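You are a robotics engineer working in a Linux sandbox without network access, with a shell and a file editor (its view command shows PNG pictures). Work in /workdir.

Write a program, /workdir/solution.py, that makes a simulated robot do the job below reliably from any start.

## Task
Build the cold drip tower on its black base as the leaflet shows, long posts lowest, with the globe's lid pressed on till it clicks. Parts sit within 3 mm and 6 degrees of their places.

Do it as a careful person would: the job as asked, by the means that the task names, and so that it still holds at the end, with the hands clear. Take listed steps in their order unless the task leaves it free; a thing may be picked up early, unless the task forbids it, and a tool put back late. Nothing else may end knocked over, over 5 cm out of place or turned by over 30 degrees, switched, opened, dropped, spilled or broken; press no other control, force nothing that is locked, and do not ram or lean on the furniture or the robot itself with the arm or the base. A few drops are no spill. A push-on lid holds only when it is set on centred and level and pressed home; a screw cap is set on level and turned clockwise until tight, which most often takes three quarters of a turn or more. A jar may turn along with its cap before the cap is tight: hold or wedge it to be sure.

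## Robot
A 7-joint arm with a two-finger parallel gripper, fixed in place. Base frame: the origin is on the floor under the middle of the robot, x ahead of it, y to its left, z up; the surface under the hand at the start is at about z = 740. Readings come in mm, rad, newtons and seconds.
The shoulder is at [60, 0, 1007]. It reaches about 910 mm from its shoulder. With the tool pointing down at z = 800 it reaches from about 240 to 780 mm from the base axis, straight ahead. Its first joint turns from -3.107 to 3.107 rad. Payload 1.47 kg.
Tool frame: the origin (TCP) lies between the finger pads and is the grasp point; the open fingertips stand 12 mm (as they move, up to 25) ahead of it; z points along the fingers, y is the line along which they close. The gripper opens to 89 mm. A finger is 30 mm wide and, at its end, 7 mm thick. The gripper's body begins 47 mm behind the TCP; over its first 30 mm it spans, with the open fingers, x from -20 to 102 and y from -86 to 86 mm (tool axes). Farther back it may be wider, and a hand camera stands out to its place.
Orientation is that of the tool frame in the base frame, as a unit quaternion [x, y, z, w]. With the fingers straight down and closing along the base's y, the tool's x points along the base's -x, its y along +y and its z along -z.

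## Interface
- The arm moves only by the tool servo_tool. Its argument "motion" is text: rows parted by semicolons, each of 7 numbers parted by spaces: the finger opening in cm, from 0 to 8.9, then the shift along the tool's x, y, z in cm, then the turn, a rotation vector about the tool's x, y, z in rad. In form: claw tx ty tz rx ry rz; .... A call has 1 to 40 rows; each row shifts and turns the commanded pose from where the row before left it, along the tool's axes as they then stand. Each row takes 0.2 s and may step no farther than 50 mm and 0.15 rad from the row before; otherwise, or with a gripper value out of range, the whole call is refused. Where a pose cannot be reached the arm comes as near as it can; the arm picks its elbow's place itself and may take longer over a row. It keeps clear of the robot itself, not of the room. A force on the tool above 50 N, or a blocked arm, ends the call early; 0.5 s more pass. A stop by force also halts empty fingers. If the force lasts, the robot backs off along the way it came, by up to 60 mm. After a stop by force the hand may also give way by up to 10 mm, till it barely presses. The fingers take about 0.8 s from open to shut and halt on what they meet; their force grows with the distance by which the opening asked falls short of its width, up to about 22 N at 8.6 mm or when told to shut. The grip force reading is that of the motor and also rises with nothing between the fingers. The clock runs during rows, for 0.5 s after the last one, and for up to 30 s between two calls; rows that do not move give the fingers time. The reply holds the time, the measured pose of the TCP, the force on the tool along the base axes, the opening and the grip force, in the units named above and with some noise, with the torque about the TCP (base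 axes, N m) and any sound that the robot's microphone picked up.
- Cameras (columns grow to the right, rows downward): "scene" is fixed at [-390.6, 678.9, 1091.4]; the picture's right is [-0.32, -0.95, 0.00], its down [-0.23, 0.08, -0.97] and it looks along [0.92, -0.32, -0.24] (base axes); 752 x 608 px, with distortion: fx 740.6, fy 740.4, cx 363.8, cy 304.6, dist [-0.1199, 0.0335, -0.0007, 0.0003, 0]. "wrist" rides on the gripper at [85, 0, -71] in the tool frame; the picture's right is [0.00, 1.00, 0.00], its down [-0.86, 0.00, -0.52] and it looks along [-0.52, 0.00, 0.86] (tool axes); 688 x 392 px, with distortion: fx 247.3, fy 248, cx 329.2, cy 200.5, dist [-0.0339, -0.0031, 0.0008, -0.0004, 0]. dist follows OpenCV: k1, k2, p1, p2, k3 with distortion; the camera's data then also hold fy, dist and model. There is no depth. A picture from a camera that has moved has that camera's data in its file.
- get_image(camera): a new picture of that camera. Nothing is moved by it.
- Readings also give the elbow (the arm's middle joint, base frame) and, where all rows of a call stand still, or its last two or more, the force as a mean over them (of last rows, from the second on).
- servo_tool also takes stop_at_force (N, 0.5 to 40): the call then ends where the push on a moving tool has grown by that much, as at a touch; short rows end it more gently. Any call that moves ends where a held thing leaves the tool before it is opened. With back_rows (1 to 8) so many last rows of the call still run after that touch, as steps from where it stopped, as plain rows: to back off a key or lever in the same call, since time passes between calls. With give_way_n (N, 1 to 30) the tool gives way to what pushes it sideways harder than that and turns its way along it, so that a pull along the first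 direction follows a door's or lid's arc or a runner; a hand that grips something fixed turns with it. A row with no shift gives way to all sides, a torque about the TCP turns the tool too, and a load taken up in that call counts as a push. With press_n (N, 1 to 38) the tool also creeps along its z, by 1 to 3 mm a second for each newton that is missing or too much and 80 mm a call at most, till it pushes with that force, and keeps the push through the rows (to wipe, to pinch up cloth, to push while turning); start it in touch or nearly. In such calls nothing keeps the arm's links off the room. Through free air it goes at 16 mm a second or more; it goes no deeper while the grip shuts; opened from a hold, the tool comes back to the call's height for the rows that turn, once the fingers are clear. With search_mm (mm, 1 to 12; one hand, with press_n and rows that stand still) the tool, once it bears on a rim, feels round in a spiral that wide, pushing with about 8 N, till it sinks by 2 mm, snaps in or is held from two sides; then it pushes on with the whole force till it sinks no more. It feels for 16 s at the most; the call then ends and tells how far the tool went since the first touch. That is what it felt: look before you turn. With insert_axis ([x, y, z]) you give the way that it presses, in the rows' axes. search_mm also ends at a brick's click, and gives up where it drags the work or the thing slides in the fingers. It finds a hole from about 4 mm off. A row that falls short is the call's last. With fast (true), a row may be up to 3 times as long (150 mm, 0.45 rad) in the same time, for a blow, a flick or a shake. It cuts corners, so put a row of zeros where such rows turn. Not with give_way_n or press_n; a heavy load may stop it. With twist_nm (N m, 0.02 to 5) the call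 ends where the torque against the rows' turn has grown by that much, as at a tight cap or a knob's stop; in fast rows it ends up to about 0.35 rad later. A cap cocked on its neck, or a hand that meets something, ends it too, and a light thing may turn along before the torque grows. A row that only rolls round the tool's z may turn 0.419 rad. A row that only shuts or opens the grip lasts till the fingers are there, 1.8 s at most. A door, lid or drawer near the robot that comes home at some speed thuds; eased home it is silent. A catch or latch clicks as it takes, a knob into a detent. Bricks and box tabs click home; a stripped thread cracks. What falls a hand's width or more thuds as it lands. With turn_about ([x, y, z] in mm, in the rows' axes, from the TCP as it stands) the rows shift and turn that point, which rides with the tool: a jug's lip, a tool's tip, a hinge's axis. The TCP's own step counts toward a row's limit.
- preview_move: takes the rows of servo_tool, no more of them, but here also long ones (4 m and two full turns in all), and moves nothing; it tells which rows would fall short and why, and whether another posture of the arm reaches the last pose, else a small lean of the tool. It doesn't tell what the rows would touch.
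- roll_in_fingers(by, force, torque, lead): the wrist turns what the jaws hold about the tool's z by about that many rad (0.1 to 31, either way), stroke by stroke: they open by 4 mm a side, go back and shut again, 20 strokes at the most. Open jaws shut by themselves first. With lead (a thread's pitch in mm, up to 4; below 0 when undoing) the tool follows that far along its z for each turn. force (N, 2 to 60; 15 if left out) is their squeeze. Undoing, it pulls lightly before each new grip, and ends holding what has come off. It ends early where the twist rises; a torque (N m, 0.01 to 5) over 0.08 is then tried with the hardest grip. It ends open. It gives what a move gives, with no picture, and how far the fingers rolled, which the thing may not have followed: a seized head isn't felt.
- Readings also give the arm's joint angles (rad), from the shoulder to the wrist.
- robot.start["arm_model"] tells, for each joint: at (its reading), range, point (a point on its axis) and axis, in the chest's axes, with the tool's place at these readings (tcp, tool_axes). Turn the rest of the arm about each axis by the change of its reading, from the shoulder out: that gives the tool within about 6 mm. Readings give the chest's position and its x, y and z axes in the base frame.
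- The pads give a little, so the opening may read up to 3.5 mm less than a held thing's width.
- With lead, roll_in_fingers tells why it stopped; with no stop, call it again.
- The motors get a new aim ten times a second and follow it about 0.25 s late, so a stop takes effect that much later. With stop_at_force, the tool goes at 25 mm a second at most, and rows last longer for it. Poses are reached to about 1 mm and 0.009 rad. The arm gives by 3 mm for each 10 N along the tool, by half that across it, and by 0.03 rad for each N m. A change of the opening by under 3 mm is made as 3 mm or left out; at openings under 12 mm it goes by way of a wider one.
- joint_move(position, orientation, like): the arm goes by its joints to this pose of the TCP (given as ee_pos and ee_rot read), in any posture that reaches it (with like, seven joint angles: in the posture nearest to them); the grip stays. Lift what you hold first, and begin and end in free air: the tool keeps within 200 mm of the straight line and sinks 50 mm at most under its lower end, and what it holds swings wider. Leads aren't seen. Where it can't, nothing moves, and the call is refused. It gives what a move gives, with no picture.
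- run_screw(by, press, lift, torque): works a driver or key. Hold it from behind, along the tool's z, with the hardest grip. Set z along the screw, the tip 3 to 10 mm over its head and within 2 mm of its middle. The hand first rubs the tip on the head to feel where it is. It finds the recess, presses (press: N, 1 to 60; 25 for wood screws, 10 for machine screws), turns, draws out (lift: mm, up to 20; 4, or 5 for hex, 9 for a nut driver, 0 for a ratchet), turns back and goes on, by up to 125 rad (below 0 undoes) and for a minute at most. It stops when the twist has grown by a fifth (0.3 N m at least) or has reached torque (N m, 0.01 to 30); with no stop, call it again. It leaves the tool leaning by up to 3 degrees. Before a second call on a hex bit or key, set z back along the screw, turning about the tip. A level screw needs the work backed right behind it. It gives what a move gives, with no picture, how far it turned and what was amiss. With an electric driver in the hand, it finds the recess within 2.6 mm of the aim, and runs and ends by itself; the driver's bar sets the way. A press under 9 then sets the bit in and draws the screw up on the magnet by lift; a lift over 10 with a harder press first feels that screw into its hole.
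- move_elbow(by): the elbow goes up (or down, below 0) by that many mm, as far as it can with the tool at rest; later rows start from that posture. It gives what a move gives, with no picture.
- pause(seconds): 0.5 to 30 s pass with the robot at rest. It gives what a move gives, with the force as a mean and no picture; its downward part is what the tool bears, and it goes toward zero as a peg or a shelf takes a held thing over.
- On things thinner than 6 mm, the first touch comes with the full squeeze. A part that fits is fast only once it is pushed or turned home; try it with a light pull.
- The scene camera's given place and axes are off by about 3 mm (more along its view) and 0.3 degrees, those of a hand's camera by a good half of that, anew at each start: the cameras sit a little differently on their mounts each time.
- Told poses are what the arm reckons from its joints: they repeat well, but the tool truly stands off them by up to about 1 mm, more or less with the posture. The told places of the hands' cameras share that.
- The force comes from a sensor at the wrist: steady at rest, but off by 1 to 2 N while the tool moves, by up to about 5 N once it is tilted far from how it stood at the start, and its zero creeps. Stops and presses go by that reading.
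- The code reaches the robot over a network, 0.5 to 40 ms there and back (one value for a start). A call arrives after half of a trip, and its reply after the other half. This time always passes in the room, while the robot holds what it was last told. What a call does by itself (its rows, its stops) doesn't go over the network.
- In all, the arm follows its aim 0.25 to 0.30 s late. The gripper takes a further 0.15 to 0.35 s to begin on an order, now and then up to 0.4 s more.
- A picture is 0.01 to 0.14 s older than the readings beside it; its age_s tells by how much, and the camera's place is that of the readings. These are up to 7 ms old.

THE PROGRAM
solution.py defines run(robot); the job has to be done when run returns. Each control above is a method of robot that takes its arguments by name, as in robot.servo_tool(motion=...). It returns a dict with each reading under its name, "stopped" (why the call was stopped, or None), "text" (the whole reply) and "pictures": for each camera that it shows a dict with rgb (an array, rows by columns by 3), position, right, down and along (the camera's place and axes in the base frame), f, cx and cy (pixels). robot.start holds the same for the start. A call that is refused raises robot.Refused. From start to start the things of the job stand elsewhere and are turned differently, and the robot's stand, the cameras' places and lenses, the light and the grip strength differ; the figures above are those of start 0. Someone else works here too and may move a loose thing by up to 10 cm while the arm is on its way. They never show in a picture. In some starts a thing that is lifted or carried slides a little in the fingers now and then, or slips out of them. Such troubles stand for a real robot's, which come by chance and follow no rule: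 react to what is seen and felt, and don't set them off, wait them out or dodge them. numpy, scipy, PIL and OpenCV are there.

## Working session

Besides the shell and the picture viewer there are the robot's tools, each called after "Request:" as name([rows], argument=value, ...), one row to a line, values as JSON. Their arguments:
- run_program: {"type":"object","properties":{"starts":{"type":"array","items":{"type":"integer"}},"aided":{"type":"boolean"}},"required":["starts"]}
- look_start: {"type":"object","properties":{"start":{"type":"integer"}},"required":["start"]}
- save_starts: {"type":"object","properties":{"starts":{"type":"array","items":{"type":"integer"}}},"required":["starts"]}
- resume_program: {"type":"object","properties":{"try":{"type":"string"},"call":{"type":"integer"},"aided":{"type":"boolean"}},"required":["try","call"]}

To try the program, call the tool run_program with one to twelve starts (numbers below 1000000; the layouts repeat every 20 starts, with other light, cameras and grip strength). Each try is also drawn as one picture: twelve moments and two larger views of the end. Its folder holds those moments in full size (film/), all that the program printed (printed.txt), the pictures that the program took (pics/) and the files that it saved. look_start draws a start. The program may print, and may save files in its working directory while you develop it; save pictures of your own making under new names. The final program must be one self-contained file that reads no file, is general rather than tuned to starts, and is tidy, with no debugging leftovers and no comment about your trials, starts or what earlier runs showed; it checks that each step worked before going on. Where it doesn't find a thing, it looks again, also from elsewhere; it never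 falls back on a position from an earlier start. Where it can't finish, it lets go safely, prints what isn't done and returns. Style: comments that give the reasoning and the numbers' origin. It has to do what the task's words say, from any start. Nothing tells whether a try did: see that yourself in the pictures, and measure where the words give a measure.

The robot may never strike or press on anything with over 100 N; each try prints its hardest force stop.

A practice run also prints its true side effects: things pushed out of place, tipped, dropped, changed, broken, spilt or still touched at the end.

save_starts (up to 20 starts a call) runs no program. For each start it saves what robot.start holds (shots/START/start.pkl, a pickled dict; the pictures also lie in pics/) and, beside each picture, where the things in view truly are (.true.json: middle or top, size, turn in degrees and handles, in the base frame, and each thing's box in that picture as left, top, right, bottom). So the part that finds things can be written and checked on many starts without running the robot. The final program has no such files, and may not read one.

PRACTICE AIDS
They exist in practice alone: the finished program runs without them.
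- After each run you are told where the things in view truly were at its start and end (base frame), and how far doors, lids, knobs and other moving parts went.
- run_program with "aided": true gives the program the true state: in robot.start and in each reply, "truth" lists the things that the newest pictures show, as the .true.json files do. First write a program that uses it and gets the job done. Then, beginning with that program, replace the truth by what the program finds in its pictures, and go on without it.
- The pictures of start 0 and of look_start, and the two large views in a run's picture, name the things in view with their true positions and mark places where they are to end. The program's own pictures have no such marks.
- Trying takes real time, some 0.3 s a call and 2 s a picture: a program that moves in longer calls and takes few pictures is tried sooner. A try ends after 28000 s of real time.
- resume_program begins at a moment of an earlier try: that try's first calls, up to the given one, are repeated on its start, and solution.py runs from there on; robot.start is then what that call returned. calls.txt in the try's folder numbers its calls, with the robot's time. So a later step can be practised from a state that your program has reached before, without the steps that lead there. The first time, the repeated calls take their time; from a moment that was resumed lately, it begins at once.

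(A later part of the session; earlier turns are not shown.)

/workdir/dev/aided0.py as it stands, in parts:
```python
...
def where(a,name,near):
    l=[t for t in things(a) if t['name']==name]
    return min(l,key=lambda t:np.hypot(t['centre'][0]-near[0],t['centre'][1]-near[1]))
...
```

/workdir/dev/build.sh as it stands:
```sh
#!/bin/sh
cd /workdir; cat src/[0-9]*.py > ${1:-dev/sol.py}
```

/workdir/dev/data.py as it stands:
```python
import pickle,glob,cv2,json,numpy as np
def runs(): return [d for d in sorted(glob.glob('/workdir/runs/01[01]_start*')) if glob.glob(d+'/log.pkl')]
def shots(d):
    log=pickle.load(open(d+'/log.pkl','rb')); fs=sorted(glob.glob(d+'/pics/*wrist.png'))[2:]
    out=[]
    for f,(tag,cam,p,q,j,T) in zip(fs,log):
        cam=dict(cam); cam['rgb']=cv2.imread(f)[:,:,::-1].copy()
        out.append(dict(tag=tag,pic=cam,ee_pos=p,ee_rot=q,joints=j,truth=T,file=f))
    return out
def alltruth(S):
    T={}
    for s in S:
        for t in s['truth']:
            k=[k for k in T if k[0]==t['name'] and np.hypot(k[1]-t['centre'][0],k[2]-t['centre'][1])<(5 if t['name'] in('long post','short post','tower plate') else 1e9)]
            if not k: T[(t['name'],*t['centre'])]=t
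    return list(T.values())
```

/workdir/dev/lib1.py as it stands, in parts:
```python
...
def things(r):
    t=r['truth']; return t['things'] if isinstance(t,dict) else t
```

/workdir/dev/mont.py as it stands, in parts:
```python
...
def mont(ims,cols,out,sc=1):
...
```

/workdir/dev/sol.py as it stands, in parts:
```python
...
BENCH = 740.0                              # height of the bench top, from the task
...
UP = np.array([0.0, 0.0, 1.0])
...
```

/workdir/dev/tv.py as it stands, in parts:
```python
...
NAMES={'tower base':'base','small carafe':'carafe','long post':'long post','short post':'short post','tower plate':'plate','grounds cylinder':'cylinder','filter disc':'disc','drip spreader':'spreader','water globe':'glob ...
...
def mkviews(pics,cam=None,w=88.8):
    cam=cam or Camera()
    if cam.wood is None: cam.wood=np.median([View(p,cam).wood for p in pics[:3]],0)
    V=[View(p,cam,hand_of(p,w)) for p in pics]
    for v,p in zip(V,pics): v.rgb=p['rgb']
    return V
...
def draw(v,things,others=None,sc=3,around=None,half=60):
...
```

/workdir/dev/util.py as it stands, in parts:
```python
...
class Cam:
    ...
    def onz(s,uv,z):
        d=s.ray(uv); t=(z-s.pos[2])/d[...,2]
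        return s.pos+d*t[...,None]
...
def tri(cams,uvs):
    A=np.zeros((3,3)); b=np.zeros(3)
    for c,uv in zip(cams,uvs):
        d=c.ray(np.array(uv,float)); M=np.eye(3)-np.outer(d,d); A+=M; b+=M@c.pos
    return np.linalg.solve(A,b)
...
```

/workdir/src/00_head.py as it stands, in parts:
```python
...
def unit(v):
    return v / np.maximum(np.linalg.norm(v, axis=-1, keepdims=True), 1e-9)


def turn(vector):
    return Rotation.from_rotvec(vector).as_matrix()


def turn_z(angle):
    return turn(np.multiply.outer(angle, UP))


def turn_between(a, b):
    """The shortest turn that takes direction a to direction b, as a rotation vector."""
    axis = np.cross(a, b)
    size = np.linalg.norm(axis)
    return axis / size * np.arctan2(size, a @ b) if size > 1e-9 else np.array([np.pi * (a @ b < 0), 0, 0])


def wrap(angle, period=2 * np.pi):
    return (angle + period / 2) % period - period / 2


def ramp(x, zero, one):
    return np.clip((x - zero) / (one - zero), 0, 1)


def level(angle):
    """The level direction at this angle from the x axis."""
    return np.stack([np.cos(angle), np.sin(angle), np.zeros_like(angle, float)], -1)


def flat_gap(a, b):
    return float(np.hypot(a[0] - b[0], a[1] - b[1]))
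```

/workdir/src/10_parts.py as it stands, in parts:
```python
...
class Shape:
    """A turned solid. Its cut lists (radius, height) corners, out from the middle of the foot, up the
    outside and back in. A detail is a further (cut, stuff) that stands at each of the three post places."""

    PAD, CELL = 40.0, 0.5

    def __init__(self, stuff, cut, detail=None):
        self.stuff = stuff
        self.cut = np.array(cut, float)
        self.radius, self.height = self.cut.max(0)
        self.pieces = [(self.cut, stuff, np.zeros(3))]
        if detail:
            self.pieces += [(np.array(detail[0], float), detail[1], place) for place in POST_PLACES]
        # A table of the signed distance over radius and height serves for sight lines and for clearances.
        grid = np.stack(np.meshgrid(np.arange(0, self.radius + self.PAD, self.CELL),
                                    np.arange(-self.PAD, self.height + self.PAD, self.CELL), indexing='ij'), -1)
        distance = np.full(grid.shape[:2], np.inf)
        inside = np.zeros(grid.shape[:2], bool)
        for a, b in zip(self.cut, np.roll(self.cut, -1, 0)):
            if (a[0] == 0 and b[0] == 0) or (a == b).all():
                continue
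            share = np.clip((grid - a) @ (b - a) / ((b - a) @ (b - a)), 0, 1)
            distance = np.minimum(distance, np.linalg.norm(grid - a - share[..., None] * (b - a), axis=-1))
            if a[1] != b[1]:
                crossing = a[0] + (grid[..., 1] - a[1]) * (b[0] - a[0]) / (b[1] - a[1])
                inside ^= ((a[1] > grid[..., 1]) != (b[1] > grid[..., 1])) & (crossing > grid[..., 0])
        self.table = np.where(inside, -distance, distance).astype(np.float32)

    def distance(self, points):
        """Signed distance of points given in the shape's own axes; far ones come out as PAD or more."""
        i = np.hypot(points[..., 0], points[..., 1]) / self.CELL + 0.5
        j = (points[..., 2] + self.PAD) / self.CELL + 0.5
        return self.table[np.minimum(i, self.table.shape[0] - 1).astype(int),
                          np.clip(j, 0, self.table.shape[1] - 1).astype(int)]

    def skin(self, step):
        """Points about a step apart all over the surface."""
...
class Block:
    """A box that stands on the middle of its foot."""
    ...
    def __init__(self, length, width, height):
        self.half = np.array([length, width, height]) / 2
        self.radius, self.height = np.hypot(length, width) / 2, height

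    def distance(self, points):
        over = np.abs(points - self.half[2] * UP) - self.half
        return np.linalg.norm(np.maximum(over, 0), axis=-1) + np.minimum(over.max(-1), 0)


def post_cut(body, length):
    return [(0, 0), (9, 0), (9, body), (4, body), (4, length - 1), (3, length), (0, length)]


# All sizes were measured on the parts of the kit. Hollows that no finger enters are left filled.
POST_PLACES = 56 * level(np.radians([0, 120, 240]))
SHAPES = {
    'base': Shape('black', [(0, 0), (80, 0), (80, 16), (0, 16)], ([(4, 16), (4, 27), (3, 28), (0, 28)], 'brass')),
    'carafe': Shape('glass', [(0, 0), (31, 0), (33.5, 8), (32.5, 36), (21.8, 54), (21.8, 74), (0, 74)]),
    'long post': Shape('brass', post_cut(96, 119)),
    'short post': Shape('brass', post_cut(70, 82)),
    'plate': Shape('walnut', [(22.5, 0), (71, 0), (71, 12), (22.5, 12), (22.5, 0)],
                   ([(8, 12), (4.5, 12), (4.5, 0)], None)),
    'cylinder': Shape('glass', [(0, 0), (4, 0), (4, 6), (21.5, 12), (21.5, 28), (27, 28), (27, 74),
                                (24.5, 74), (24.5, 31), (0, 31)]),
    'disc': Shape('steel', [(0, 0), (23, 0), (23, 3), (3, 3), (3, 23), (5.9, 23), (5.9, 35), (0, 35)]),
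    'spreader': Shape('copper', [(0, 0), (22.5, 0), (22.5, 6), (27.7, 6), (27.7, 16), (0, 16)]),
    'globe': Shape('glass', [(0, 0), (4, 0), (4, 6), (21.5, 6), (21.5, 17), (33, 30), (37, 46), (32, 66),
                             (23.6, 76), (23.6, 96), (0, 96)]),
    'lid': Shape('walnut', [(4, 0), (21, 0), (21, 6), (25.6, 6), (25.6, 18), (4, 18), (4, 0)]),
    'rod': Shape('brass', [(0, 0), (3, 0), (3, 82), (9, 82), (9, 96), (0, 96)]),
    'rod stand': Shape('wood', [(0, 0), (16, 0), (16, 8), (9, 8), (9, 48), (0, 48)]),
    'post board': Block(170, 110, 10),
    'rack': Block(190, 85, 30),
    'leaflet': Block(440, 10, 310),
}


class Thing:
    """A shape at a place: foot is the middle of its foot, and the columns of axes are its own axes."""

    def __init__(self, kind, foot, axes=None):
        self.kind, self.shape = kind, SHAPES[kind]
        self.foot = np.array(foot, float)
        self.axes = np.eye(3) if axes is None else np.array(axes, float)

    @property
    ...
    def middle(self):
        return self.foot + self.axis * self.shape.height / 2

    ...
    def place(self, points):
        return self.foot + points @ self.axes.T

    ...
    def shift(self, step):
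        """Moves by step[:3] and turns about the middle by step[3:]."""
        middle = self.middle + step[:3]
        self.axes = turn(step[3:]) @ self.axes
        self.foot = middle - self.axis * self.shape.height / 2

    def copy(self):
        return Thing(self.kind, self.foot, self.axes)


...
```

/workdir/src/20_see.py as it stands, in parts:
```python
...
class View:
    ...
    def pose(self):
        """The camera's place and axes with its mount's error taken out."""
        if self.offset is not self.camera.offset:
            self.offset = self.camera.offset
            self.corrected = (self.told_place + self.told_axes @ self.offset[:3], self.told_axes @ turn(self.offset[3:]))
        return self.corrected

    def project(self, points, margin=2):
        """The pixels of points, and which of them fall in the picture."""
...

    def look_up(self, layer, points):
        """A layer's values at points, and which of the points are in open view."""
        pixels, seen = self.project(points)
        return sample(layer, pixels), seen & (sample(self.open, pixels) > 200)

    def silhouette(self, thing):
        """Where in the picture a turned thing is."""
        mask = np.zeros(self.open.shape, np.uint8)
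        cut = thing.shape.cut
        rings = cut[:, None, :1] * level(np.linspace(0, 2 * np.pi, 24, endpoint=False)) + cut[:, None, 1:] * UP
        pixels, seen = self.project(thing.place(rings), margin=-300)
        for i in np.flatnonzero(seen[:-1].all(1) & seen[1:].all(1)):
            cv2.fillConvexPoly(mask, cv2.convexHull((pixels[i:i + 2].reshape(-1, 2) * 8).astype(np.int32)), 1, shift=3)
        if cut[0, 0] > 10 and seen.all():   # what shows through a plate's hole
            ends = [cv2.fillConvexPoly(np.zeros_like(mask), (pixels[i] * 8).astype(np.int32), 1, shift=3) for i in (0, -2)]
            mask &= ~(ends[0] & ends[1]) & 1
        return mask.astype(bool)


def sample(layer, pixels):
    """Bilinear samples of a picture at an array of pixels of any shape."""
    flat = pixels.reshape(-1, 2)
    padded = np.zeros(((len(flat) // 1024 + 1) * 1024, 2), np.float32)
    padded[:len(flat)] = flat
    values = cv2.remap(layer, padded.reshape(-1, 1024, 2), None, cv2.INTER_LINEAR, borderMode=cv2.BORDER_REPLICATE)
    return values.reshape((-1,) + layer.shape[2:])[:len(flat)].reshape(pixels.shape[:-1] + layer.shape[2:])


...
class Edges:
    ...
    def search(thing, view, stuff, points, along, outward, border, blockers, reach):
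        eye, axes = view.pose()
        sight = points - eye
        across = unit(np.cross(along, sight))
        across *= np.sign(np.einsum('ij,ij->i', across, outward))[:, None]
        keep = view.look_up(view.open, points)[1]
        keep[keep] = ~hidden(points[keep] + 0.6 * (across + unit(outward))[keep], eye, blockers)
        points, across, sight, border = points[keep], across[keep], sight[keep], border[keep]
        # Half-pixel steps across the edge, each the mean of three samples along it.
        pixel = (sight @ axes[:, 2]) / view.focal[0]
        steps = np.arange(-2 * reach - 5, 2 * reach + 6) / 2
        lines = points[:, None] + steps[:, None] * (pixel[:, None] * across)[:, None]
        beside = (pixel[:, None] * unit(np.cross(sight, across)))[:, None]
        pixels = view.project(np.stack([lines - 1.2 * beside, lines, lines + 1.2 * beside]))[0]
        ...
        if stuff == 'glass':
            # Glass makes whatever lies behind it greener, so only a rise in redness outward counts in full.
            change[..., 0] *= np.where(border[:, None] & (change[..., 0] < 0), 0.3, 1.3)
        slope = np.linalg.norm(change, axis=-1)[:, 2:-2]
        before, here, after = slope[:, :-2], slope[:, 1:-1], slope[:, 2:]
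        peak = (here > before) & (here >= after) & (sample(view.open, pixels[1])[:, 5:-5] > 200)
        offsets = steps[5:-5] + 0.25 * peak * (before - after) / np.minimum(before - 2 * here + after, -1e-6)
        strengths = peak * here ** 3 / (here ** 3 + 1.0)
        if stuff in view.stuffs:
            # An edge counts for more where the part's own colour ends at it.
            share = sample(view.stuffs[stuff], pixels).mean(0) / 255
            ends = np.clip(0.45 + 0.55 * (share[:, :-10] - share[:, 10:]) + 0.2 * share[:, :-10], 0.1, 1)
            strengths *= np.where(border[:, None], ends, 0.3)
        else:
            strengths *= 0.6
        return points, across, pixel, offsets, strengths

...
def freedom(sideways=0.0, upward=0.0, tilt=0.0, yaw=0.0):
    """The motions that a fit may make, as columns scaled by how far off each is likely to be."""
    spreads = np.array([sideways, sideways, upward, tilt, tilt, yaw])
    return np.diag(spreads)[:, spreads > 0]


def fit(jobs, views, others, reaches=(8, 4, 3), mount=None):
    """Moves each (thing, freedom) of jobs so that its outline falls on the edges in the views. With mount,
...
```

```bash
cd /workdir && python3 - <<'E'
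s=open('src/10_parts.py').read()
a=s.index("def post_cut"); b=s.index("class Thing:")
s=s[:a]+'''def post_cut(body, length):
    return [(0, 0), (8.9, 0), (8.9, body), (4, body), (3.8, length - 1.5), (2.4, length), (0, length)]


# All sizes were measured on the parts of the kit. Hollows that no finger enters are left filled.
POST_PLACES = 56 * level(np.radians([0, 120, 240]))
SHAPES = {
    'base': Shape('black', [(0, 0), (79.8, 0), (79.8, 15.5), (0, 16)], ([(4, 16), (3.8, 26.5), (2.4, 28), (0, 28)], 'brass')),
    'carafe': Shape('glass', [(0, 0), (31, 0), (33.2, 7), (33, 35.4), (21.8, 54), (21.8, 74), (0, 74)]),
    'long post': Shape('brass', post_cut(96, 119)),
    'short post': Shape('brass', post_cut(70, 82)),
    'plate': Shape('walnut', [(22.5, 0), (70.8, 0), (71, 12), (22.5, 12), (22.5, 0)],
                   ([(8, 12), (4.5, 12), (4.5, 0)], None)),
    'cylinder': Shape('glass', [(0, 0), (3.6, 0), (3.8, 6), (21.2, 13.5), (21.3, 28), (26.8, 28), (27, 74),
                                (24.6, 74), (24.6, 31), (0, 31)]),
    'disc': Shape('steel', [(0, 0), (23, 0), (23.2, 3), (3, 3), (3, 23), (5.8, 23), (5.8, 35), (0, 35)]),
    'spreader': Shape('copper', [(0, 0), (23, 0), (23, 6), (27.5, 6), (27.9, 16), (0, 16)]),
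    'globe': Shape('glass', [(0, 0), (3.8, 0), (4, 6), (20.5, 7), (21.4, 17), (27.4, 23.5), (32.3, 30.4), (35.6, 38.2),
                             (36.9, 46), (35.8, 56), (32.2, 66), (23.5, 76), (23.6, 96), (0, 96)]),
    'lid': Shape('walnut', [(4, 0), (21, 0), (21, 6), (25.5, 6), (25.8, 18), (4.3, 18), (4, 0)]),
    'rod': Shape('brass', [(0, 0), (3, 0), (3, 82), (8.8, 82), (8.8, 96), (0, 96)], bare=82),
    'rod stand': Shape('wood', [(0, 0), (16, 0), (16, 8), (9.3, 8), (9, 48), (0, 48)]),
    'rack': Block(190, 85, 30),
    'leaflet': Block(440, 10, 310),
}


'''+s[b:]
s=s.replace('''outside and back in. A detail is a further (cut, stuff) that stands at each of the three post places."""''','''outside and back in. A detail is a further (cut, stuff) that stands at each of the three post places.
    Below the height bare the solid does not have its stuff's colour."""''')
s=s.replace("def __init__(self, stuff, cut, detail=None):\n        self.stuff = stuff","def __init__(self, stuff, cut, detail=None, bare=0):\n        self.stuff, self.bare = stuff, bare")
open('src/10_parts.py','w').write(s)
s=open('src/20_see.py').read()
a=s.index("    def silhouette"); b=s.index("def sample(")
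s=s[:a]+'''    def silhouette(self, thing, from_height=0):
        """Where in the picture a turned thing is, as a mask of zeros and ones."""
        mask = np.zeros(self.open.shape, np.uint8)
        cut = thing.shape.cut[thing.shape.cut[:, 1] >= from_height]
        rings = cut[:, None, :1] * level(np.linspace(0, 2 * np.pi, 24, endpoint=False)) + cut[:, None, 1:] * UP
        pixels, seen = self.project(thing.place(rings), margin=-300)
        pixels = (pixels * 8).astype(np.int32)
        for i in np.flatnonzero(seen[:-1].all(1) & seen[1:].all(1)):
            cv2.fillConvexPoly(mask, cv2.convexHull(pixels[i:i + 2].reshape(-1, 2)), 1, shift=3)
        if cut[0, 0] > 10 and seen.all():   # what shows through a plate's hole
            ends = [cv2.fillConvexPoly(np.zeros_like(mask), pixels[i], 1, shift=3) for i in (0, -2)]
            mask[(ends[0] & ends[1]) > 0] = 0
        return mask

    def telling(self, stuff):
        """How much each pixel says on whether this stuff is there: glass shows its tint only before wood,
        and other stuffs lose theirs behind glass."""
        if stuff == 'glass':
            return cv2.min(cv2.add(self.stuffs['glass'], self.stuffs['wood']), self.open)
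        return cv2.min(255 - self.stuffs['glass'] // 2, self.open)


'''+s[b:]
s=s.replace('''    def look_up(self, layer, points):
        """A layer's values at points, and which of the points are in open view."""
        pixels, seen = self.project(points)
        return sample(layer, pixels), seen & (sample(self.open, pixels) > 200)
''','''    def shows(self, points):
        """Which of the points are in the picture and not behind the hand."""
        pixels, seen = self.project(points)
        return seen & (sample(self.open, pixels) > 200)
''').replace("keep = view.look_up(view.open, points)[1]","keep = view.shows(points)")
s=s.replace("        if stuff in view.stuffs:\n","        if stuff is not None:\n")
open('src/20_see.py','w').write(s)
E
cat > src/30_find.py <<'E'
# ------------------------------------------------------------------------------------- finding things

CELL = 4.0   # of the maps of the bench

# How each kind can come to rest, as (tilt in degrees, height of its lowest point over the bench). Posts stand
# on a 10 mm board, the rod 6 mm up in its stand, and glass may sit in the rack, on a plate or lean on something.
RESTS = {
    'base': [(0, 0)], 'plate': [(0, 0)],
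    'long post': [(0, 10)], 'short post': [(0, 10)], 'rod': [(0, 6)],
    'lid': [(0, 0)], 'spreader': [(0, 0)], 'disc': [(0, 0)],
    'carafe': [(0, 0), (90, 0)],
    'cylinder': [(0, 0), (0, 6), (25, 0), (70, 0)],
    'globe': [(0, 0), (0, 13), (25, 0), (59, 0)],
}


def vote(views, stuff, points):
    """The share of the views that show this stuff at each point."""
    yes, asked = np.zeros(points.shape[:-1]), np.full(points.shape[:-1], 0.1 * len(views))
    for view in views:
        pixels, seen = view.project(points)
        weight = seen * (sample(view.telling(stuff), pixels) / 255)
        yes += np.minimum(sample(view.stuffs[stuff], pixels) / 255, weight)
        asked += weight
    return yes / asked


def bench_map(centre, half):
    """A square grid of points on the bench."""
    steps = np.arange(-half, half + CELL / 2, CELL)
    x, y = np.meshgrid(centre[0] + steps, centre[1] + steps, indexing='ij')
    return np.stack([x, y, np.full_like(x, BENCH)], -1)


def peaks(score, apart, least, most):
    """The cells of a map's highest separate peaks."""
    tops = np.argwhere((score == ndimage.maximum_filter(score, 2 * int(apart / CELL) + 1)) & (score > least))
    return [tuple(cell) for cell in sorted(tops, key=lambda cell: -score[tuple(cell)])[:most]]


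def round_mean(layer, radius):
    size = 2 * int(radius / CELL) + 1
    disc = cv2.getStructuringElement(cv2.MORPH_ELLIPSE, (size, size)).astype(float)
    return cv2.filter2D(layer, -1, disc / disc.sum(), borderType=cv2.BORDER_CONSTANT)


def likeness(thing, views, others):
    """From 0 to 1, how well the thing's silhouette and the patch of its colour cover each other."""
    both, either = 0.0, 100.0
    for view in views:
        if not view.project(thing.middle)[1]:
            continue
        eye = view.pose()[0]
        away = np.linalg.norm(thing.middle - eye)
        own = view.silhouette(thing, thing.shape.bare)
        rim = cv2.dilate(own, np.ones((3, 3), np.uint8), iterations=int(7 * view.focal[0] / away) + 1)
        x, y, w, h = cv2.boundingRect(rim)
        box = np.s_[y:y + h, x:x + w]
        weight = view.telling(thing.shape.stuff)[box] / 255.0 * rim[box]
        for other in others:
            if other is thing or other.shape.stuff == 'wood':
                continue
            apart = np.linalg.norm(np.cross(unit(thing.middle - eye), other.middle - eye))
            if apart < other.span + thing.span * np.linalg.norm(other.middle - eye) / away:
                covered = view.silhouette(other, other.shape.bare)[box] > 0
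                if np.linalg.norm(other.middle - eye) < away and other.shape.stuff != 'glass':
                    weight[covered] = 0
                elif other.shape.stuff == thing.shape.stuff:
                    weight[covered & (own[box] == 0)] = 0
        colour = np.minimum(view.stuffs[thing.shape.stuff][box] / 255.0, weight)
        both += (colour * own[box]).sum()
        either += np.where(own[box], weight, colour).sum()
    return both / either


def overlaps(thing, other):
    """Whether two things would fill much of the same room."""
    if np.linalg.norm(thing.middle - other.middle) > thing.span + other.span:
        return False
    return other.distance(thing.place(thing.shape.skin(8))).min() < -7 or flat_gap(thing.middle, other.middle) < 12 > abs(
        thing.middle[2] - other.middle[2])


def find_yaw(thing, views):
    """Turns a base or plate so that its three pins or holes fall where the ring through them changes colour."""
    angles = np.radians(np.arange(0, 360, 2))
    ring = thing.foot + 56 * level(angles) + (24 if thing.kind == 'base' else 12) * UP
    change = np.zeros(len(angles))
    for view in views:
        seen = view.shows(ring)
        if seen.sum() > 40:
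            mixes = sample(view.mixes, view.project(ring)[0])
            around = ndimage.median_filter(mixes, (15, 1), mode='wrap')
            change += seen * np.minimum(np.linalg.norm(mixes - around, axis=1), 3)
    thing.axes = turn_z(angles[np.argmax(ndimage.uniform_filter1d(change.reshape(3, -1).sum(0), 3, mode='wrap'))])


def settle(thing, views, others, reaches=(8, 4, 3)):
    """Fits a thing that rests somewhere, and gives the share of its outline that lies on edges."""
    if thing.shape.stuff == 'glass':
        support = fit([(thing, freedom(5, 3, 0.15))], views, others, reaches)[0]
        if thing.tilt > 0.07:   # glass on its 8 mm spout falls over at about this tilt
            return support
        thing.shift(np.r_[0, 0, 0, turn_between(thing.axis, UP)])
        return fit([(thing, freedom(2, 2))], views, others, (3,))[0]
    if thing.tilt > 0.07:
        return fit([(thing, freedom(5, 2, 0.05, 0.2))], views, others, reaches)[0]
    return fit([(thing, freedom(5, 0, 0, 0.05 * (len(thing.shape.pieces) > 1)))], views, others, reaches)[0]


def candidates(kind, views, grid, allowed, others, most):
    """Fitted poses of this kind at the spots that show its colour, as (score, thing), best first."""
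    shape = SHAPES[kind]
    marks = shape.skin(shape.radius / 2.5)
    marks = marks[marks[:, 2] >= shape.bare]
    heart = marks.mean(0)
    marks = (marks[::len(marks) // 70 + 1] - heart) * 0.93
    poses = []   # for each rest: the axes that it can have, and the height of the heart
    for tilt, lift in RESTS[kind]:
        axes = turn(np.radians(tilt) * level(np.linspace(0, 2 * np.pi, 16 if tilt else 1, endpoint=False)))
        poses.append((axes, BENCH + lift - ((shape.skin(5) - heart) @ axes[0].T)[:, 2].min()))
    score = np.zeros(allowed.shape)
    for height in {round(height / 10) * 10 for _, height in poses}:
        layer = np.zeros(allowed.shape)
        layer[allowed] = vote(views, shape.stuff, grid[allowed] + (height - BENCH) * UP)
        score = np.maximum(score, round_mean(layer, shape.radius))
    nudges = (bench_map([0, 0], 12) - BENCH * UP).reshape(-1, 3)
    found = []
    for cell in peaks(score * allowed, max(shape.radius, 20), 0.2, most):
        trials = []
        for axes, height in poses:
            hearts = grid[cell] + (height - BENCH) * UP + nudges[::1 if len(axes) == 1 else 2]
            shares = vote(views, shape.stuff, hearts[:, None, None] + marks @ axes.transpose(0, 2, 1)).mean(-1)
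            i, j = np.unravel_index(np.argmax(shares), shares.shape)
            trials.append((shares[i, j], Thing(kind, hearts[i] - axes[j] @ heart, axes[j])))
        for share, thing in trials:
            if share > max(0.25, max(share for share, _ in trials) - 0.15):
                if len(shape.pieces) > 1:
                    settle(thing, views, others, (8,))
                    find_yaw(thing, views)
                support = settle(thing, views, others)
                found.append((np.sqrt(support * likeness(thing, views, others)), thing))
    return sorted(found, key=lambda pair: -pair[0])


def find_parts(wanted, views, grid, allowed, known, least=0.35):
    """Finds the wanted kinds, each as often as it is listed, clear of the known things. Kinds of one stuff
    are found together, each spot going to the kind that fits it best; glass comes last, as it is the faintest."""
    found = []
    for stuff in ('black', 'walnut', 'brass', 'copper', 'steel', 'glass'):
        missing = [kind for kind in wanted if SHAPES[kind].stuff == stuff]
        pool = []
        for kind in dict.fromkeys(missing):
            pool += candidates(kind, views, grid, allowed, known + found, len(missing) + 2)
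        for score, thing in sorted(pool, key=lambda pair: -pair[0]):
            if score > least and thing.kind in missing and not any(
                    overlaps(thing, other) for other in known + found if other.shape.stuff != 'wood'):
                thing.score = score
                missing.remove(thing.kind)
                found.append(thing)
    return found


def best_match(template, angles, allowed):
    """The score, cell and angle at which a template fits best. template(u, v, angle) gives pairs of a map and
    its weights, for offsets u along and v across the angle."""
    offsets = bench_map([0, 0], 260) - BENCH * UP
    best = (-np.inf, None, None)
    for angle in angles:
        pairs = template(offsets @ level(angle), offsets @ level(angle + np.pi / 2), angle)
        score = sum(cv2.filter2D(layer.astype(np.float32), -1, weights.astype(np.float32), borderType=cv2.BORDER_CONSTANT)
                    for layer, weights in pairs)
        cell = np.unravel_index(np.argmax(np.where(allowed, score, -np.inf)), score.shape)
        best = max(best, (score[cell], cell, angle), key=lambda match: match[0])
    return best


def find_bench(views, grid):
    """The cells of the map that are on the bench: all that its largest patch of wood encloses."""
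    wood = ndimage.binary_opening(round_mean(vote(views, 'wood', grid), 10) > 0.55, iterations=3)
    labels, count = ndimage.label(wood)
    if not count:
        return wood
    cells = np.argwhere(labels == 1 + np.argmax(np.bincount(labels.ravel())[1:]))
    return cv2.fillConvexPoly(np.zeros(wood.shape, np.uint8), cv2.convexHull(cells[:, ::-1].astype(np.int32)), 1) > 0


def find_leaflets(views, grid, bench):
    """Leaflets stand on a straight foot with white behind it and wood before it, and lean back by 30 degrees."""
    wood = vote(views, 'wood', grid)
    white = ndimage.grey_closing(vote(views, 'steel', grid), 9) * (1 - wood)
    leaflets = []

    def template(u, v, _):
        along = np.abs(u) < 210
        behind, before = along & (v > 0) & (v < 50), along & (v < 0) & (v > -30)
        ends = (np.abs(np.abs(u) - 230) < 20) & (v > 0) & (v < 50)
        return [(white, (behind * 1.0 - before - ends) / behind.sum()), (wood, -1.0 * behind / behind.sum())]

    allowed = bench.copy()
    for _ in range(2):
        score, cell, angle = best_match(template, np.radians(np.arange(0, 360, 5)), allowed)
        if score < 0.3:
            break
        score, cell, angle = best_match(template, angle + np.radians(np.arange(-3, 4)), allowed)
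        leaflets.append(Thing('leaflet', grid[cell], turn_z(angle) @ turn([-np.radians(28), 0, 0])))
        allowed &= np.linalg.norm(grid - grid[cell], axis=-1) > 400
    return leaflets


RACK_HOLES = np.array([[-45.0, 0, 30], [45.0, 0, 30]])   # 46 mm wide, in the rack's own axes


def find_rack(views, grid, allowed):
    """The rack is wood on wood, so it is known by the edges of its top and of its two holes."""
    top = grid + SHAPES['rack'].height * UP
    light, count = np.zeros(allowed.shape), np.full(allowed.shape, 1e-3)
    slopes = np.zeros((2,) + allowed.shape)
    for view in views:
        pixels, seen = view.project(top)
        seen = ndimage.binary_erosion(seen & (sample(view.open, pixels) > 200))
        light = sample(view.mixes, pixels)[..., 2]
        slopes += seen * np.tanh(np.array(np.gradient(light)) / 0.6)
        count += seen
    slopes /= count + 1

    def template(u, v, angle):
        # The top is lighter than the shadow round it and in its holes.
        holes = np.hypot(np.abs(u) - 45, v) - 23
        lit = ramp(np.minimum(np.minimum(95 - np.abs(u), 42.5 - np.abs(v)), holes), -3, 3)
        weights = np.array(np.gradient(lit)) * np.where(holes < 10, 2, 1)
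        return zip(slopes, weights / np.abs(weights).sum())

    score, cell, angle = best_match(template, np.radians(np.arange(0, 180, 5)), allowed)
    score, cell, angle = best_match(template, angle + np.radians(np.arange(-3, 4)), allowed)
    rack = Thing('rack', grid[cell], turn_z(angle))
    rack.score = score
    return [rack] if score > 0.1 else []


E
dev/build.sh; cat > dev/t2.py <<'E'
from tv import *
import time
KIT=['base','carafe']+['long post','short post']*3+['plate']*2+['cylinder','disc','spreader','globe','lid','rod']
ims=[]
for d in [runs()[int(a)] for a in sys.argv[1:]] or runs():
    S=shots(d)[:8]; V=mkviews([s['pic'] for s in S]); TT=alltruth(S); t0=time.time()
    b=[t for t in TT if t['name']=='tower base'][0]['centre']
    grid=bench_map(b,640); bench=find_bench(V,grid); L=find_leaflets(V,grid,bench); t1=time.time()
    allowed=bench.copy()
    for l in L:
        q=(grid-l.foot)@turn_z(l.yaw); allowed&=~((abs(q[...,0])<230)&(q[...,1]>0))
    F=find_parts(KIT,V,grid,allowed,L); t2=time.time(); R=find_rack(V,grid,allowed)
    out=[]
    for t in TT:
        c=[f for f in F if f.kind==NAMES[t['name']]]
        if not c: out.append('MISSING '+t['name']); continue
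        f=min(c,key=lambda f:flat_gap(f.middle,t['centre'])); p=f.place(f.shape.skin(3)); mid=(p.min(0)+p.max(0))/2; e=mid-t['centre']; e[2]=p[:,2].min()-t['foot_top_z'][0]
        ye=np.degrees(wrap(f.yaw-np.radians(t['yaw']+90),np.radians(120))) if f.kind in('base','plate') else 0
        if np.linalg.norm(e)>4.5 or abs(np.degrees(f.tilt)-t['tilt'])>3 or abs(ye)>1.5 or f.score<0.5: out.append(f"{f.kind} e{e} tilt {np.degrees(f.tilt):.0f}/{t['tilt']} yaw {ye:.1f} s{f.score:.2f}")
    print(d[-3:],'%.1f %.1f %.1f'%(t1-t0,t2-t1,time.time()-t2),len(L),'rack',[(r.foot[:2],round(np.degrees(r.yaw)),round(float(r.score),2)) for r in R],out)
    ims.append(cv2.resize(draw(V[5],F+L+R,sc=2),None,fx=.5,fy=.5,interpolation=cv2.INTER_AREA))
mont(ims[:8],2,'/tmp/v/a.png')
E
cd dev; python3 t2.py 0 3 11 12
```

```text
100 1.6 4.7 0.5 2 rack [(array([585., 227.]), 45, 0.61)] ['rod e[-1.38  1.97  0.  ] tilt 0/1 yaw 0.0 s0.43', 'lid e[-308.19  398.24    0.  ] tilt 0/0 yaw 0.0 s0.35']
103 1.7 4.9 0.5 2 rack [(array([620., 187.]), 45, 0.57)] ['short post e[40.98 41.97  0.  ] tilt 0/0 yaw 0.0 s0.61', 'cylinder e[-1.81 -0.95 -0.1 ] tilt 0/0 yaw 0.0 s0.48', 'globe e[ 1.6  -3.91 22.63] tilt 60/59 yaw 0.0 s0.62', 'rod e[-556.36  520.71    0.  ] tilt 0/1 yaw 0.0 s0.41', 'MISSING globe lid']
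111 1.7 4.8 0.5 2 rack [(array([584., 293.]), 45, 0.57)] ['carafe e[ 1.9  -0.2  -4.16] tilt 0/0 yaw 0.0 s0.62', 'short post e[-41.09 -41.17   0.  ] tilt 0/0 yaw 0.0 s0.64', 'cylinder e[ 3.45 -0.86 -4.29] tilt 0/0 yaw 0.0 s0.52', 'rod e[ 0.07 -0.15  0.  ] tilt 0/1 yaw 0.0 s0.39', 'MISSING globe lid']
112 1.5 4.5 0.5 2 rack [(array([620., 261.]), 45, 0.54)] ['short post e[42.26 42.87  0.  ] tilt 0/0 yaw 0.0 s0.62', 'cylinder e[0.54 0.94 2.5 ] tilt 0/0 yaw 0.0 s0.47', 'MISSING drip spreader', 'globe e[ 1.    0.95 12.45] tilt 0/28 yaw 0.0 s0.50', 'rod e[0.23 0.47 0.  ] tilt 0/1 yaw 0.0 s0.48']
```

View /tmp/v/a.png

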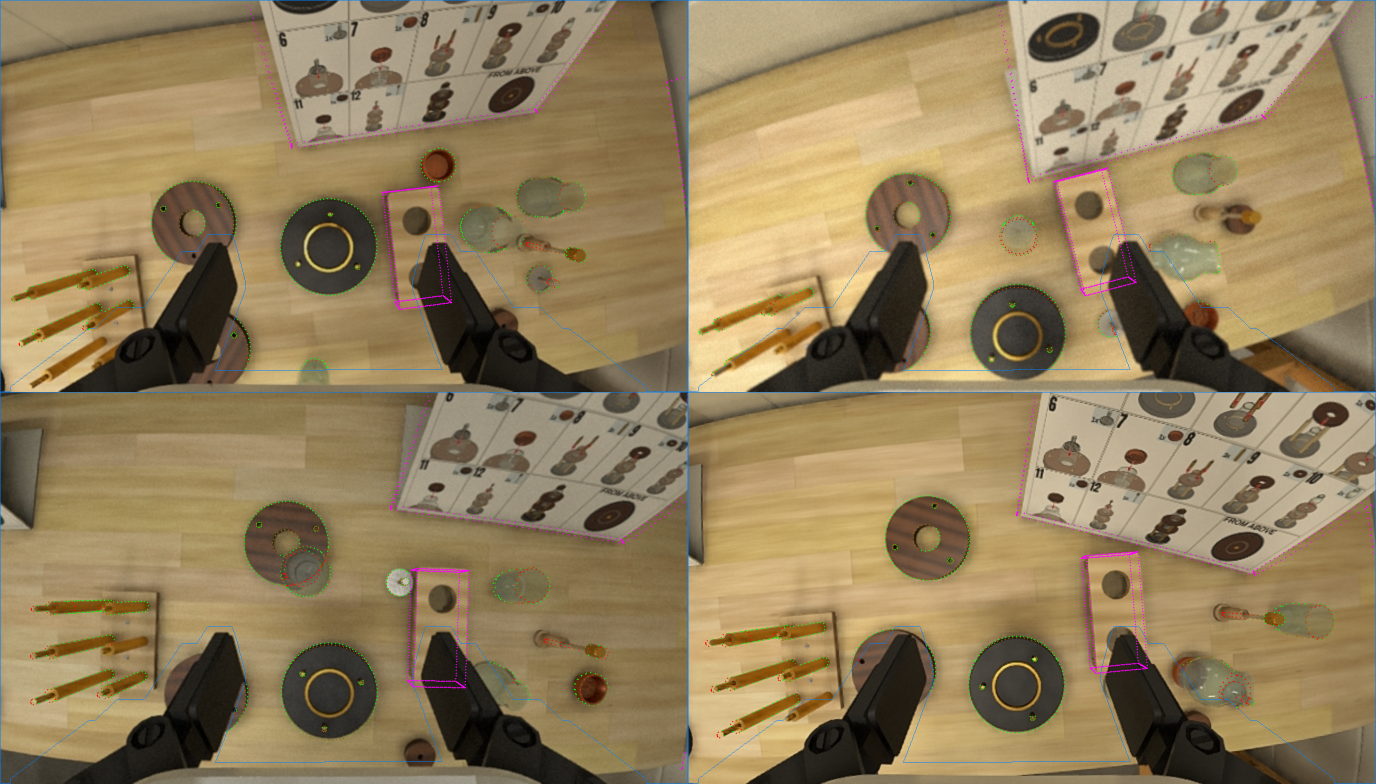

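```bash
cd /workdir && python3 - <<'E'
s=open('src/30_find.py').read()
a=s.index("def settle("); b=s.index("def best_match")
s=s[:a]+'''def settle(thing, views, others, reaches=(8, 4, 3)):
    """Fits a thing that rests somewhere, and gives the share of its outline that lies on edges."""
    if thing.shape.stuff == 'glass':
        support = fit([(thing, freedom(5, 3, 0.15))], views, others, reaches)[0]
        if thing.tilt > 0.1:   # glass on its 8 mm spout falls over before it leans this far
            return support
        thing.shift(np.r_[0, 0, 0, turn_between(thing.axis, UP)])
        rest = min((BENCH + lift for tilt, lift in RESTS[thing.kind] if not tilt), key=lambda z: abs(z - thing.foot[2]))
        known = abs(rest - thing.foot[2]) < 5
        thing.foot[2] = rest if known else thing.foot[2]
        return fit([(thing, freedom(3, 0 if known else 2))], views, others, (4, 3))[0]
    if thing.tilt > 0.1:
        return fit([(thing, freedom(5, 2, 0.05, 0.2))], views, others, reaches)[0]
    return fit([(thing, freedom(5, 0, 0, 0.05 * (len(thing.shape.pieces) > 1)))], views, others, reaches)[0]


def candidates(kind, views, grid, allowed, others, most):
    """Fitted poses of this kind, each with a score, at so many of the spots that show its colour."""
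    shape = SHAPES[kind]
    marks = shape.skin(shape.radius / 2.5)
    marks = marks[marks[:, 2] >= shape.bare]
    heart = marks.mean(0)
    marks = (marks[::len(marks) // 70 + 1] - heart) * 0.93
    poses = []   # for each rest: the axes that it can have, and the height of the heart
    for tilt, lift in RESTS[kind]:
        axes = turn(np.radians(tilt) * level(np.linspace(0, 2 * np.pi, 16 if tilt else 1, endpoint=False)))
        poses.append((axes, BENCH + lift - ((shape.skin(5) - heart) @ axes[0].T)[:, 2].min()))
    score = np.zeros(allowed.shape)
    for height in {round(height / 10) * 10 for _, height in poses}:
        layer = np.zeros(allowed.shape)
        layer[allowed] = vote(views, shape.stuff, grid[allowed] + (height - BENCH) * UP)
        for other in others:
            if other.shape.stuff == shape.stuff:
                layer[other.distance(grid + (height - BENCH) * UP) < 4] = 0
        score = np.maximum(score, round_mean(layer, shape.radius))
    nudges = (bench_map([0, 0], 12) - BENCH * UP).reshape(-1, 3)
    found = []
    for cell in peaks(score * allowed, max(shape.radius, 20), 0.15, most):
        trials = []
        for axes, height in poses:
            hearts = grid[cell] + (height - BENCH) * UP + nudges[::1 if len(axes) == 1 else 2]
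            shares = vote(views, shape.stuff, hearts[:, None, None] + marks @ axes.transpose(0, 2, 1)).mean(-1)
            best = shares.max(0)
            bearings = np.flatnonzero((best >= np.roll(best, 1)) & (best >= np.roll(best, -1)))
            for j in bearings[np.argsort(-best[bearings])][:2]:
                trials.append((best[j], Thing(kind, hearts[np.argmax(shares[:, j])] - axes[j] @ heart, axes[j])))
        for share, thing in trials:
            if share > max(0.2, max(share for share, _ in trials) - 0.12):
                if len(shape.pieces) > 1:
                    settle(thing, views, others, (8,))
                    find_yaw(thing, views)
                thing.score = np.sqrt(settle(thing, views, others) * likeness(thing, views, others))
                found.append(thing)
    return found


# Kinds that could be taken for one another are sought together. Large parts come before the small ones of the
# same colour, and glass, which is the faintest, comes last.
GROUPS = [['base'], ['plate'], ['long post', 'short post'], ['rod'], ['lid'], ['spreader'], ['disc'],
          ['carafe', 'cylinder', 'globe']]


def find_parts(wanted, views, grid, allowed, known, least=0.35):
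    """Finds the wanted kinds, each as often as it is listed, clear of the known things."""
    found = []
    for group in GROUPS:
        missing = [kind for kind in wanted if kind in group]
        pool = []
        for kind in dict.fromkeys(missing):
            pool += candidates(kind, views, grid, allowed, known + found, len(missing) + 2)
        for thing in sorted(pool, key=lambda thing: -thing.score):
            if thing.score > least and thing.kind in missing and not any(
                    overlaps(thing, other) for other in known + found if other.shape.stuff != 'wood'):
                missing.remove(thing.kind)
                found.append(thing)
    return found


'''+s[b:]
s=s.replace('''    allowed = bench.copy()
    for _ in range(2):''','''    allowed = ndimage.binary_erosion(bench, iterations=8)   # the grey floor behind the bench's edge looks much the same
    for _ in range(2):''')
open('src/30_find.py','w').write(s)
s=open('dev/t2.py').read()
s=s.replace("F=find_parts(KIT,V,grid,allowed,L);","F=find_parts(['base','plate','plate'],V,grid,allowed,L); fit([(f,freedom(3,0,0,.05)) for f in F],V,F,mount=freedom(1.2,2.5,.003,.003)); F+=find_parts([k for k in KIT if k not in('base','plate')],V,grid,allowed,L+F);")
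s=s.replace("e[2]=p[:,2].min()-t['foot_top_z'][0]","e[2]=(p[:,2].min()-t['foot_top_z'][0])*(t['tilt']<5)").replace("f.score<0.5","f.score<0.45")
s=s.replace("[(r.foot[:2],round(np.degrees(r.yaw)),round(float(r.score),2)) for r in R]","[(round(np.degrees(r.yaw)),round(float(r.score),2)) for r in R]")
open('dev/t2.py','w').write(s)
E
dev/build.sh; cd dev; export OMP_NUM_THREADS=1; (python3 t2.py 0 1 2 3 4 5 6 7 8 > /tmp/o1 & python3 t2.py 9 10 11 12 13 14 15 16 17 18 > /tmp/o2; wait; cat /tmp/o1 /tmp/o2)
```

```text
100 1.5 6.0 0.5 1 rack [(45, 0.56)] []
101 1.6 6.4 0.5 1 rack [(44, 0.42)] []
102 1.5 6.3 0.5 1 rack [(45, 0.51)] []
103 1.5 6.6 0.5 1 rack [(45, 0.57)] ['short post e[41.3  43.19  0.  ] tilt 0/0 yaw 0.0 s0.62', 'globe e[ 3.26 -3.67  0.  ] tilt 59/59 yaw 0.0 s0.64', 'rod e[-0.05 -0.6   0.  ] tilt 0/1 yaw 0.0 s0.44']
104 1.5 6.9 0.5 1 rack [(45, 0.48)] ['cylinder e[0.45 0.34 0.  ] tilt 0/0 yaw 0.0 s0.36', 'disc e[0.66 1.72 0.  ] tilt 0/0 yaw 0.0 s0.45']
105 1.5 5.9 0.6 1 rack [(0, 0.58)] []
106 1.5 5.8 0.5 1 rack [(0, 0.59)] []
107 1.5 6.1 0.4 1 rack [(45, 0.42)] []
108 1.4 5.4 0.4 1 rack [(45, 0.55)] []
109 1.5 6.5 0.5 1 rack [(45, 0.44)] []
110 1.6 6.2 0.4 1 rack [(45, 0.45)] []
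111 1.5 6.8 0.5 1 rack [(45, 0.55)] []
112 1.6 6.2 0.5 1 rack [(45, 0.56)] ['MISSING drip spreader']
113 1.5 6.0 0.5 1 rack [(45, 0.57)] ['cylinder e[ 9.58 -4.29  0.  ] tilt 70/70 yaw 0.0 s0.51', 'rod e[ 1.88 -0.03  0.  ] tilt 0/1 yaw 0.0 s0.43']
114 1.6 6.7 0.5 1 rack [(45, 0.44)] []
115 1.4 5.4 0.4 1 rack [(0, 0.57)] []
116 1.5 6.2 0.5 1 rack [(45, 0.58)] []
118 1.4 5.9 0.5 1 rack [(45, 0.44)] ['rod e[ 0.39 -2.79  0.  ] tilt 0/1 yaw 0.0 s0.44']
119 1.5 5.6 0.4 1 rack [(45, 0.55)] []
```

```bash
cd /workdir/dev; grep -A8 "^filter disc" ../runs/006_start5/printed.txt | cut -c1-200; grep -A12 "^water globe" ../runs/006_start5/printed.txt | cut -c1-420; cat > t3.py <<'E'
from tv import *
import util
S=shots(runs()[0]); ims=[]
for k in (0,1,7,6):
    im=S[k]['pic']['rgb'][:,:,::-1].copy(); im=cv2.resize(im[140:,340:],None,fx=2,fy=2); ims.append(im)
mont(ims,2,'/tmp/v/a.png')
E
python3 t3.py
```

```text
filter disc
   down [415.4, -44.2, 788.3] [-0.5, -0.6, -0.3] 20.0 0.1 None []
   grip [415.4, -44.2, 788.2] [-0.5, -0.7, -0.2] 11.7 20.4 None []
   up [415.4, -43.5, 1020.3] [-0.6, -0.5, -0.5] 11.7 20.5 None []
STOP stopped in row 22: the force on the tool changed by as much as was asked; the commanded pose now lies on the row's line, as far along as the tool got
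   touch [566.3, 11.7, 915.4] [-0.2, -0.3, 0.5] 11.7 21.0 stopped in row 22: the force on the tool changed by as much as was asked; the commanded pose now lies on the row's line, as far along as the t
   left [ 1.3 -0.3  0.4]
   open [565.3, 11.3, 915.4] [-0.4, 0.0, -0.3] 17.6 0.1 None []
   -> {'name': 'filter disc', 'centre': [565.0, 11.0, 884.0], 'size': [46.0, 46.0, 35.0], 'yaw': 134.0, 'tilt': 0, 'foot_top_z': [867.0, 902.0]}
water globe
   down [549.9, 209.2, 841.8] [-0.6, -0.4, -0.4] 70.0 0.0 None []
   grip [549.8, 209.3, 842.2] [-0.6, -0.2, 0.0] 47.3 20.6 None []
   up [549.4, 209.9, 1100.0] [-0.6, -0.3, -1.3] 47.3 20.6 None []
STOP stopped in row 12: the force on the tool changed by as much as was asked; the commanded pose now lies on the row's line, as far along as the tool got
   touch [565.1, 12.1, 1038.1] [-1.1, -0.6, -0.9] 47.3 21.2 stopped in row 12: the force on the tool changed by as much as was asked; the commanded pose now lies on the row's line, as far along as the tool got [('stopped in row 12', "the force on the tool changed by as much as was asked; the commanded pose now lies on the row's line, as far along as the tool got")]
   left [0.1 0.1 5.1]
STOP stopped in row 2: it sank and bears again, or is held from two sides; the commanded pose is now the measured one
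   search [568.4, 11.5, 1027.3] [-0.9, -0.4, -0.3] 46.9 19.7 stopped in row 2: it sank and bears again, or is held from two sides; the commanded pose is now the measured one [('the tool went since the first touch', [2.5, -0.7, -10.9]), ('stopped in row 2', 'it sank and bears again, or is held from two sides; the commanded pose is now the measured one')]
   left [ 3.4 -0.5 -5.7]
clock: 405.1
ee_pos: [568.4, 11.5, 1027.3]
ee_rot: [1.0, -0.004, -0.004, -0.003]
```

View /tmp/v/a.png

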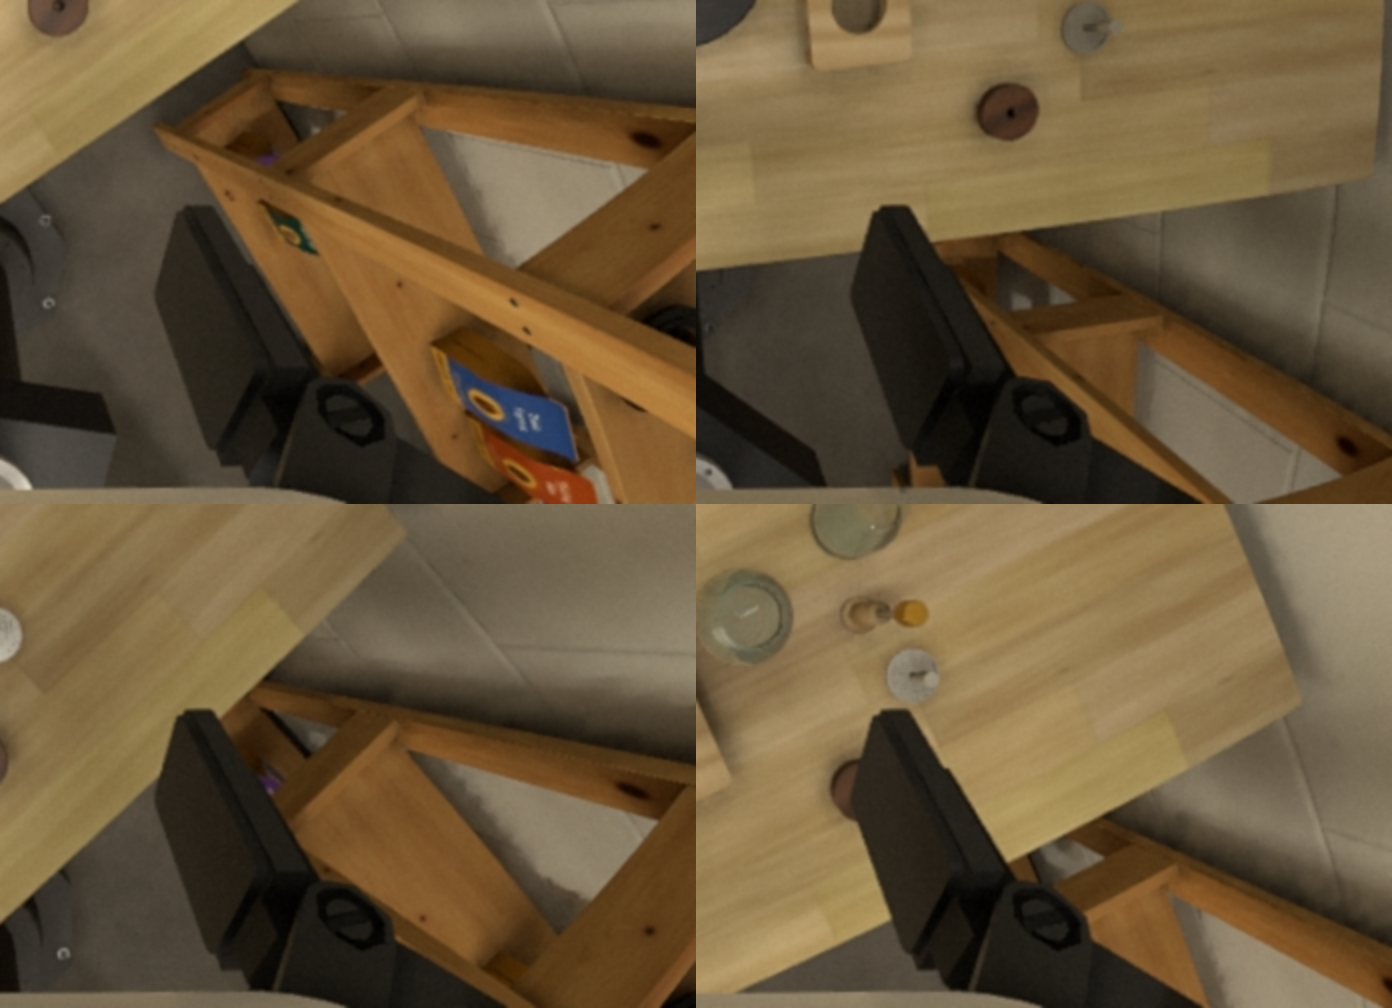

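```bash
cd /workdir/dev; python3 - <<'E'
from tv import *
import util
S=shots(runs()[0]); C=[util.Cam(S[k]['pic']) for k in (0,1,7,6)]
f=lambda x,y:(340+x/2,140+y/2)
print('foot',C[0].onz(np.array(f(157,127.)),0),C[0].onz(np.array(f(247,72.)),0), 'bench edge',C[0].onz(np.array([f(0,200.),f(270,0.)]),740))
print('knot',util.tri(C[:3],[f(645,140),f(1347-696,444),f(633,790-504)]))
print([ (np.array(s['ee_pos'])) for s in (S[0],S[7])])
E
```

```text
foot [ 416.87 -384.78    0.  ] [ 586.79 -572.94    0.  ] bench edge [[ 389.7    36.68  740.  ]
 [ 613.81 -170.36  740.  ]]
knot [ 558.87 -580.52  755.21]
[array([ 473.9,   73.3, 1090.6]), array([ 649.6,   21.2, 1060.1])]
```

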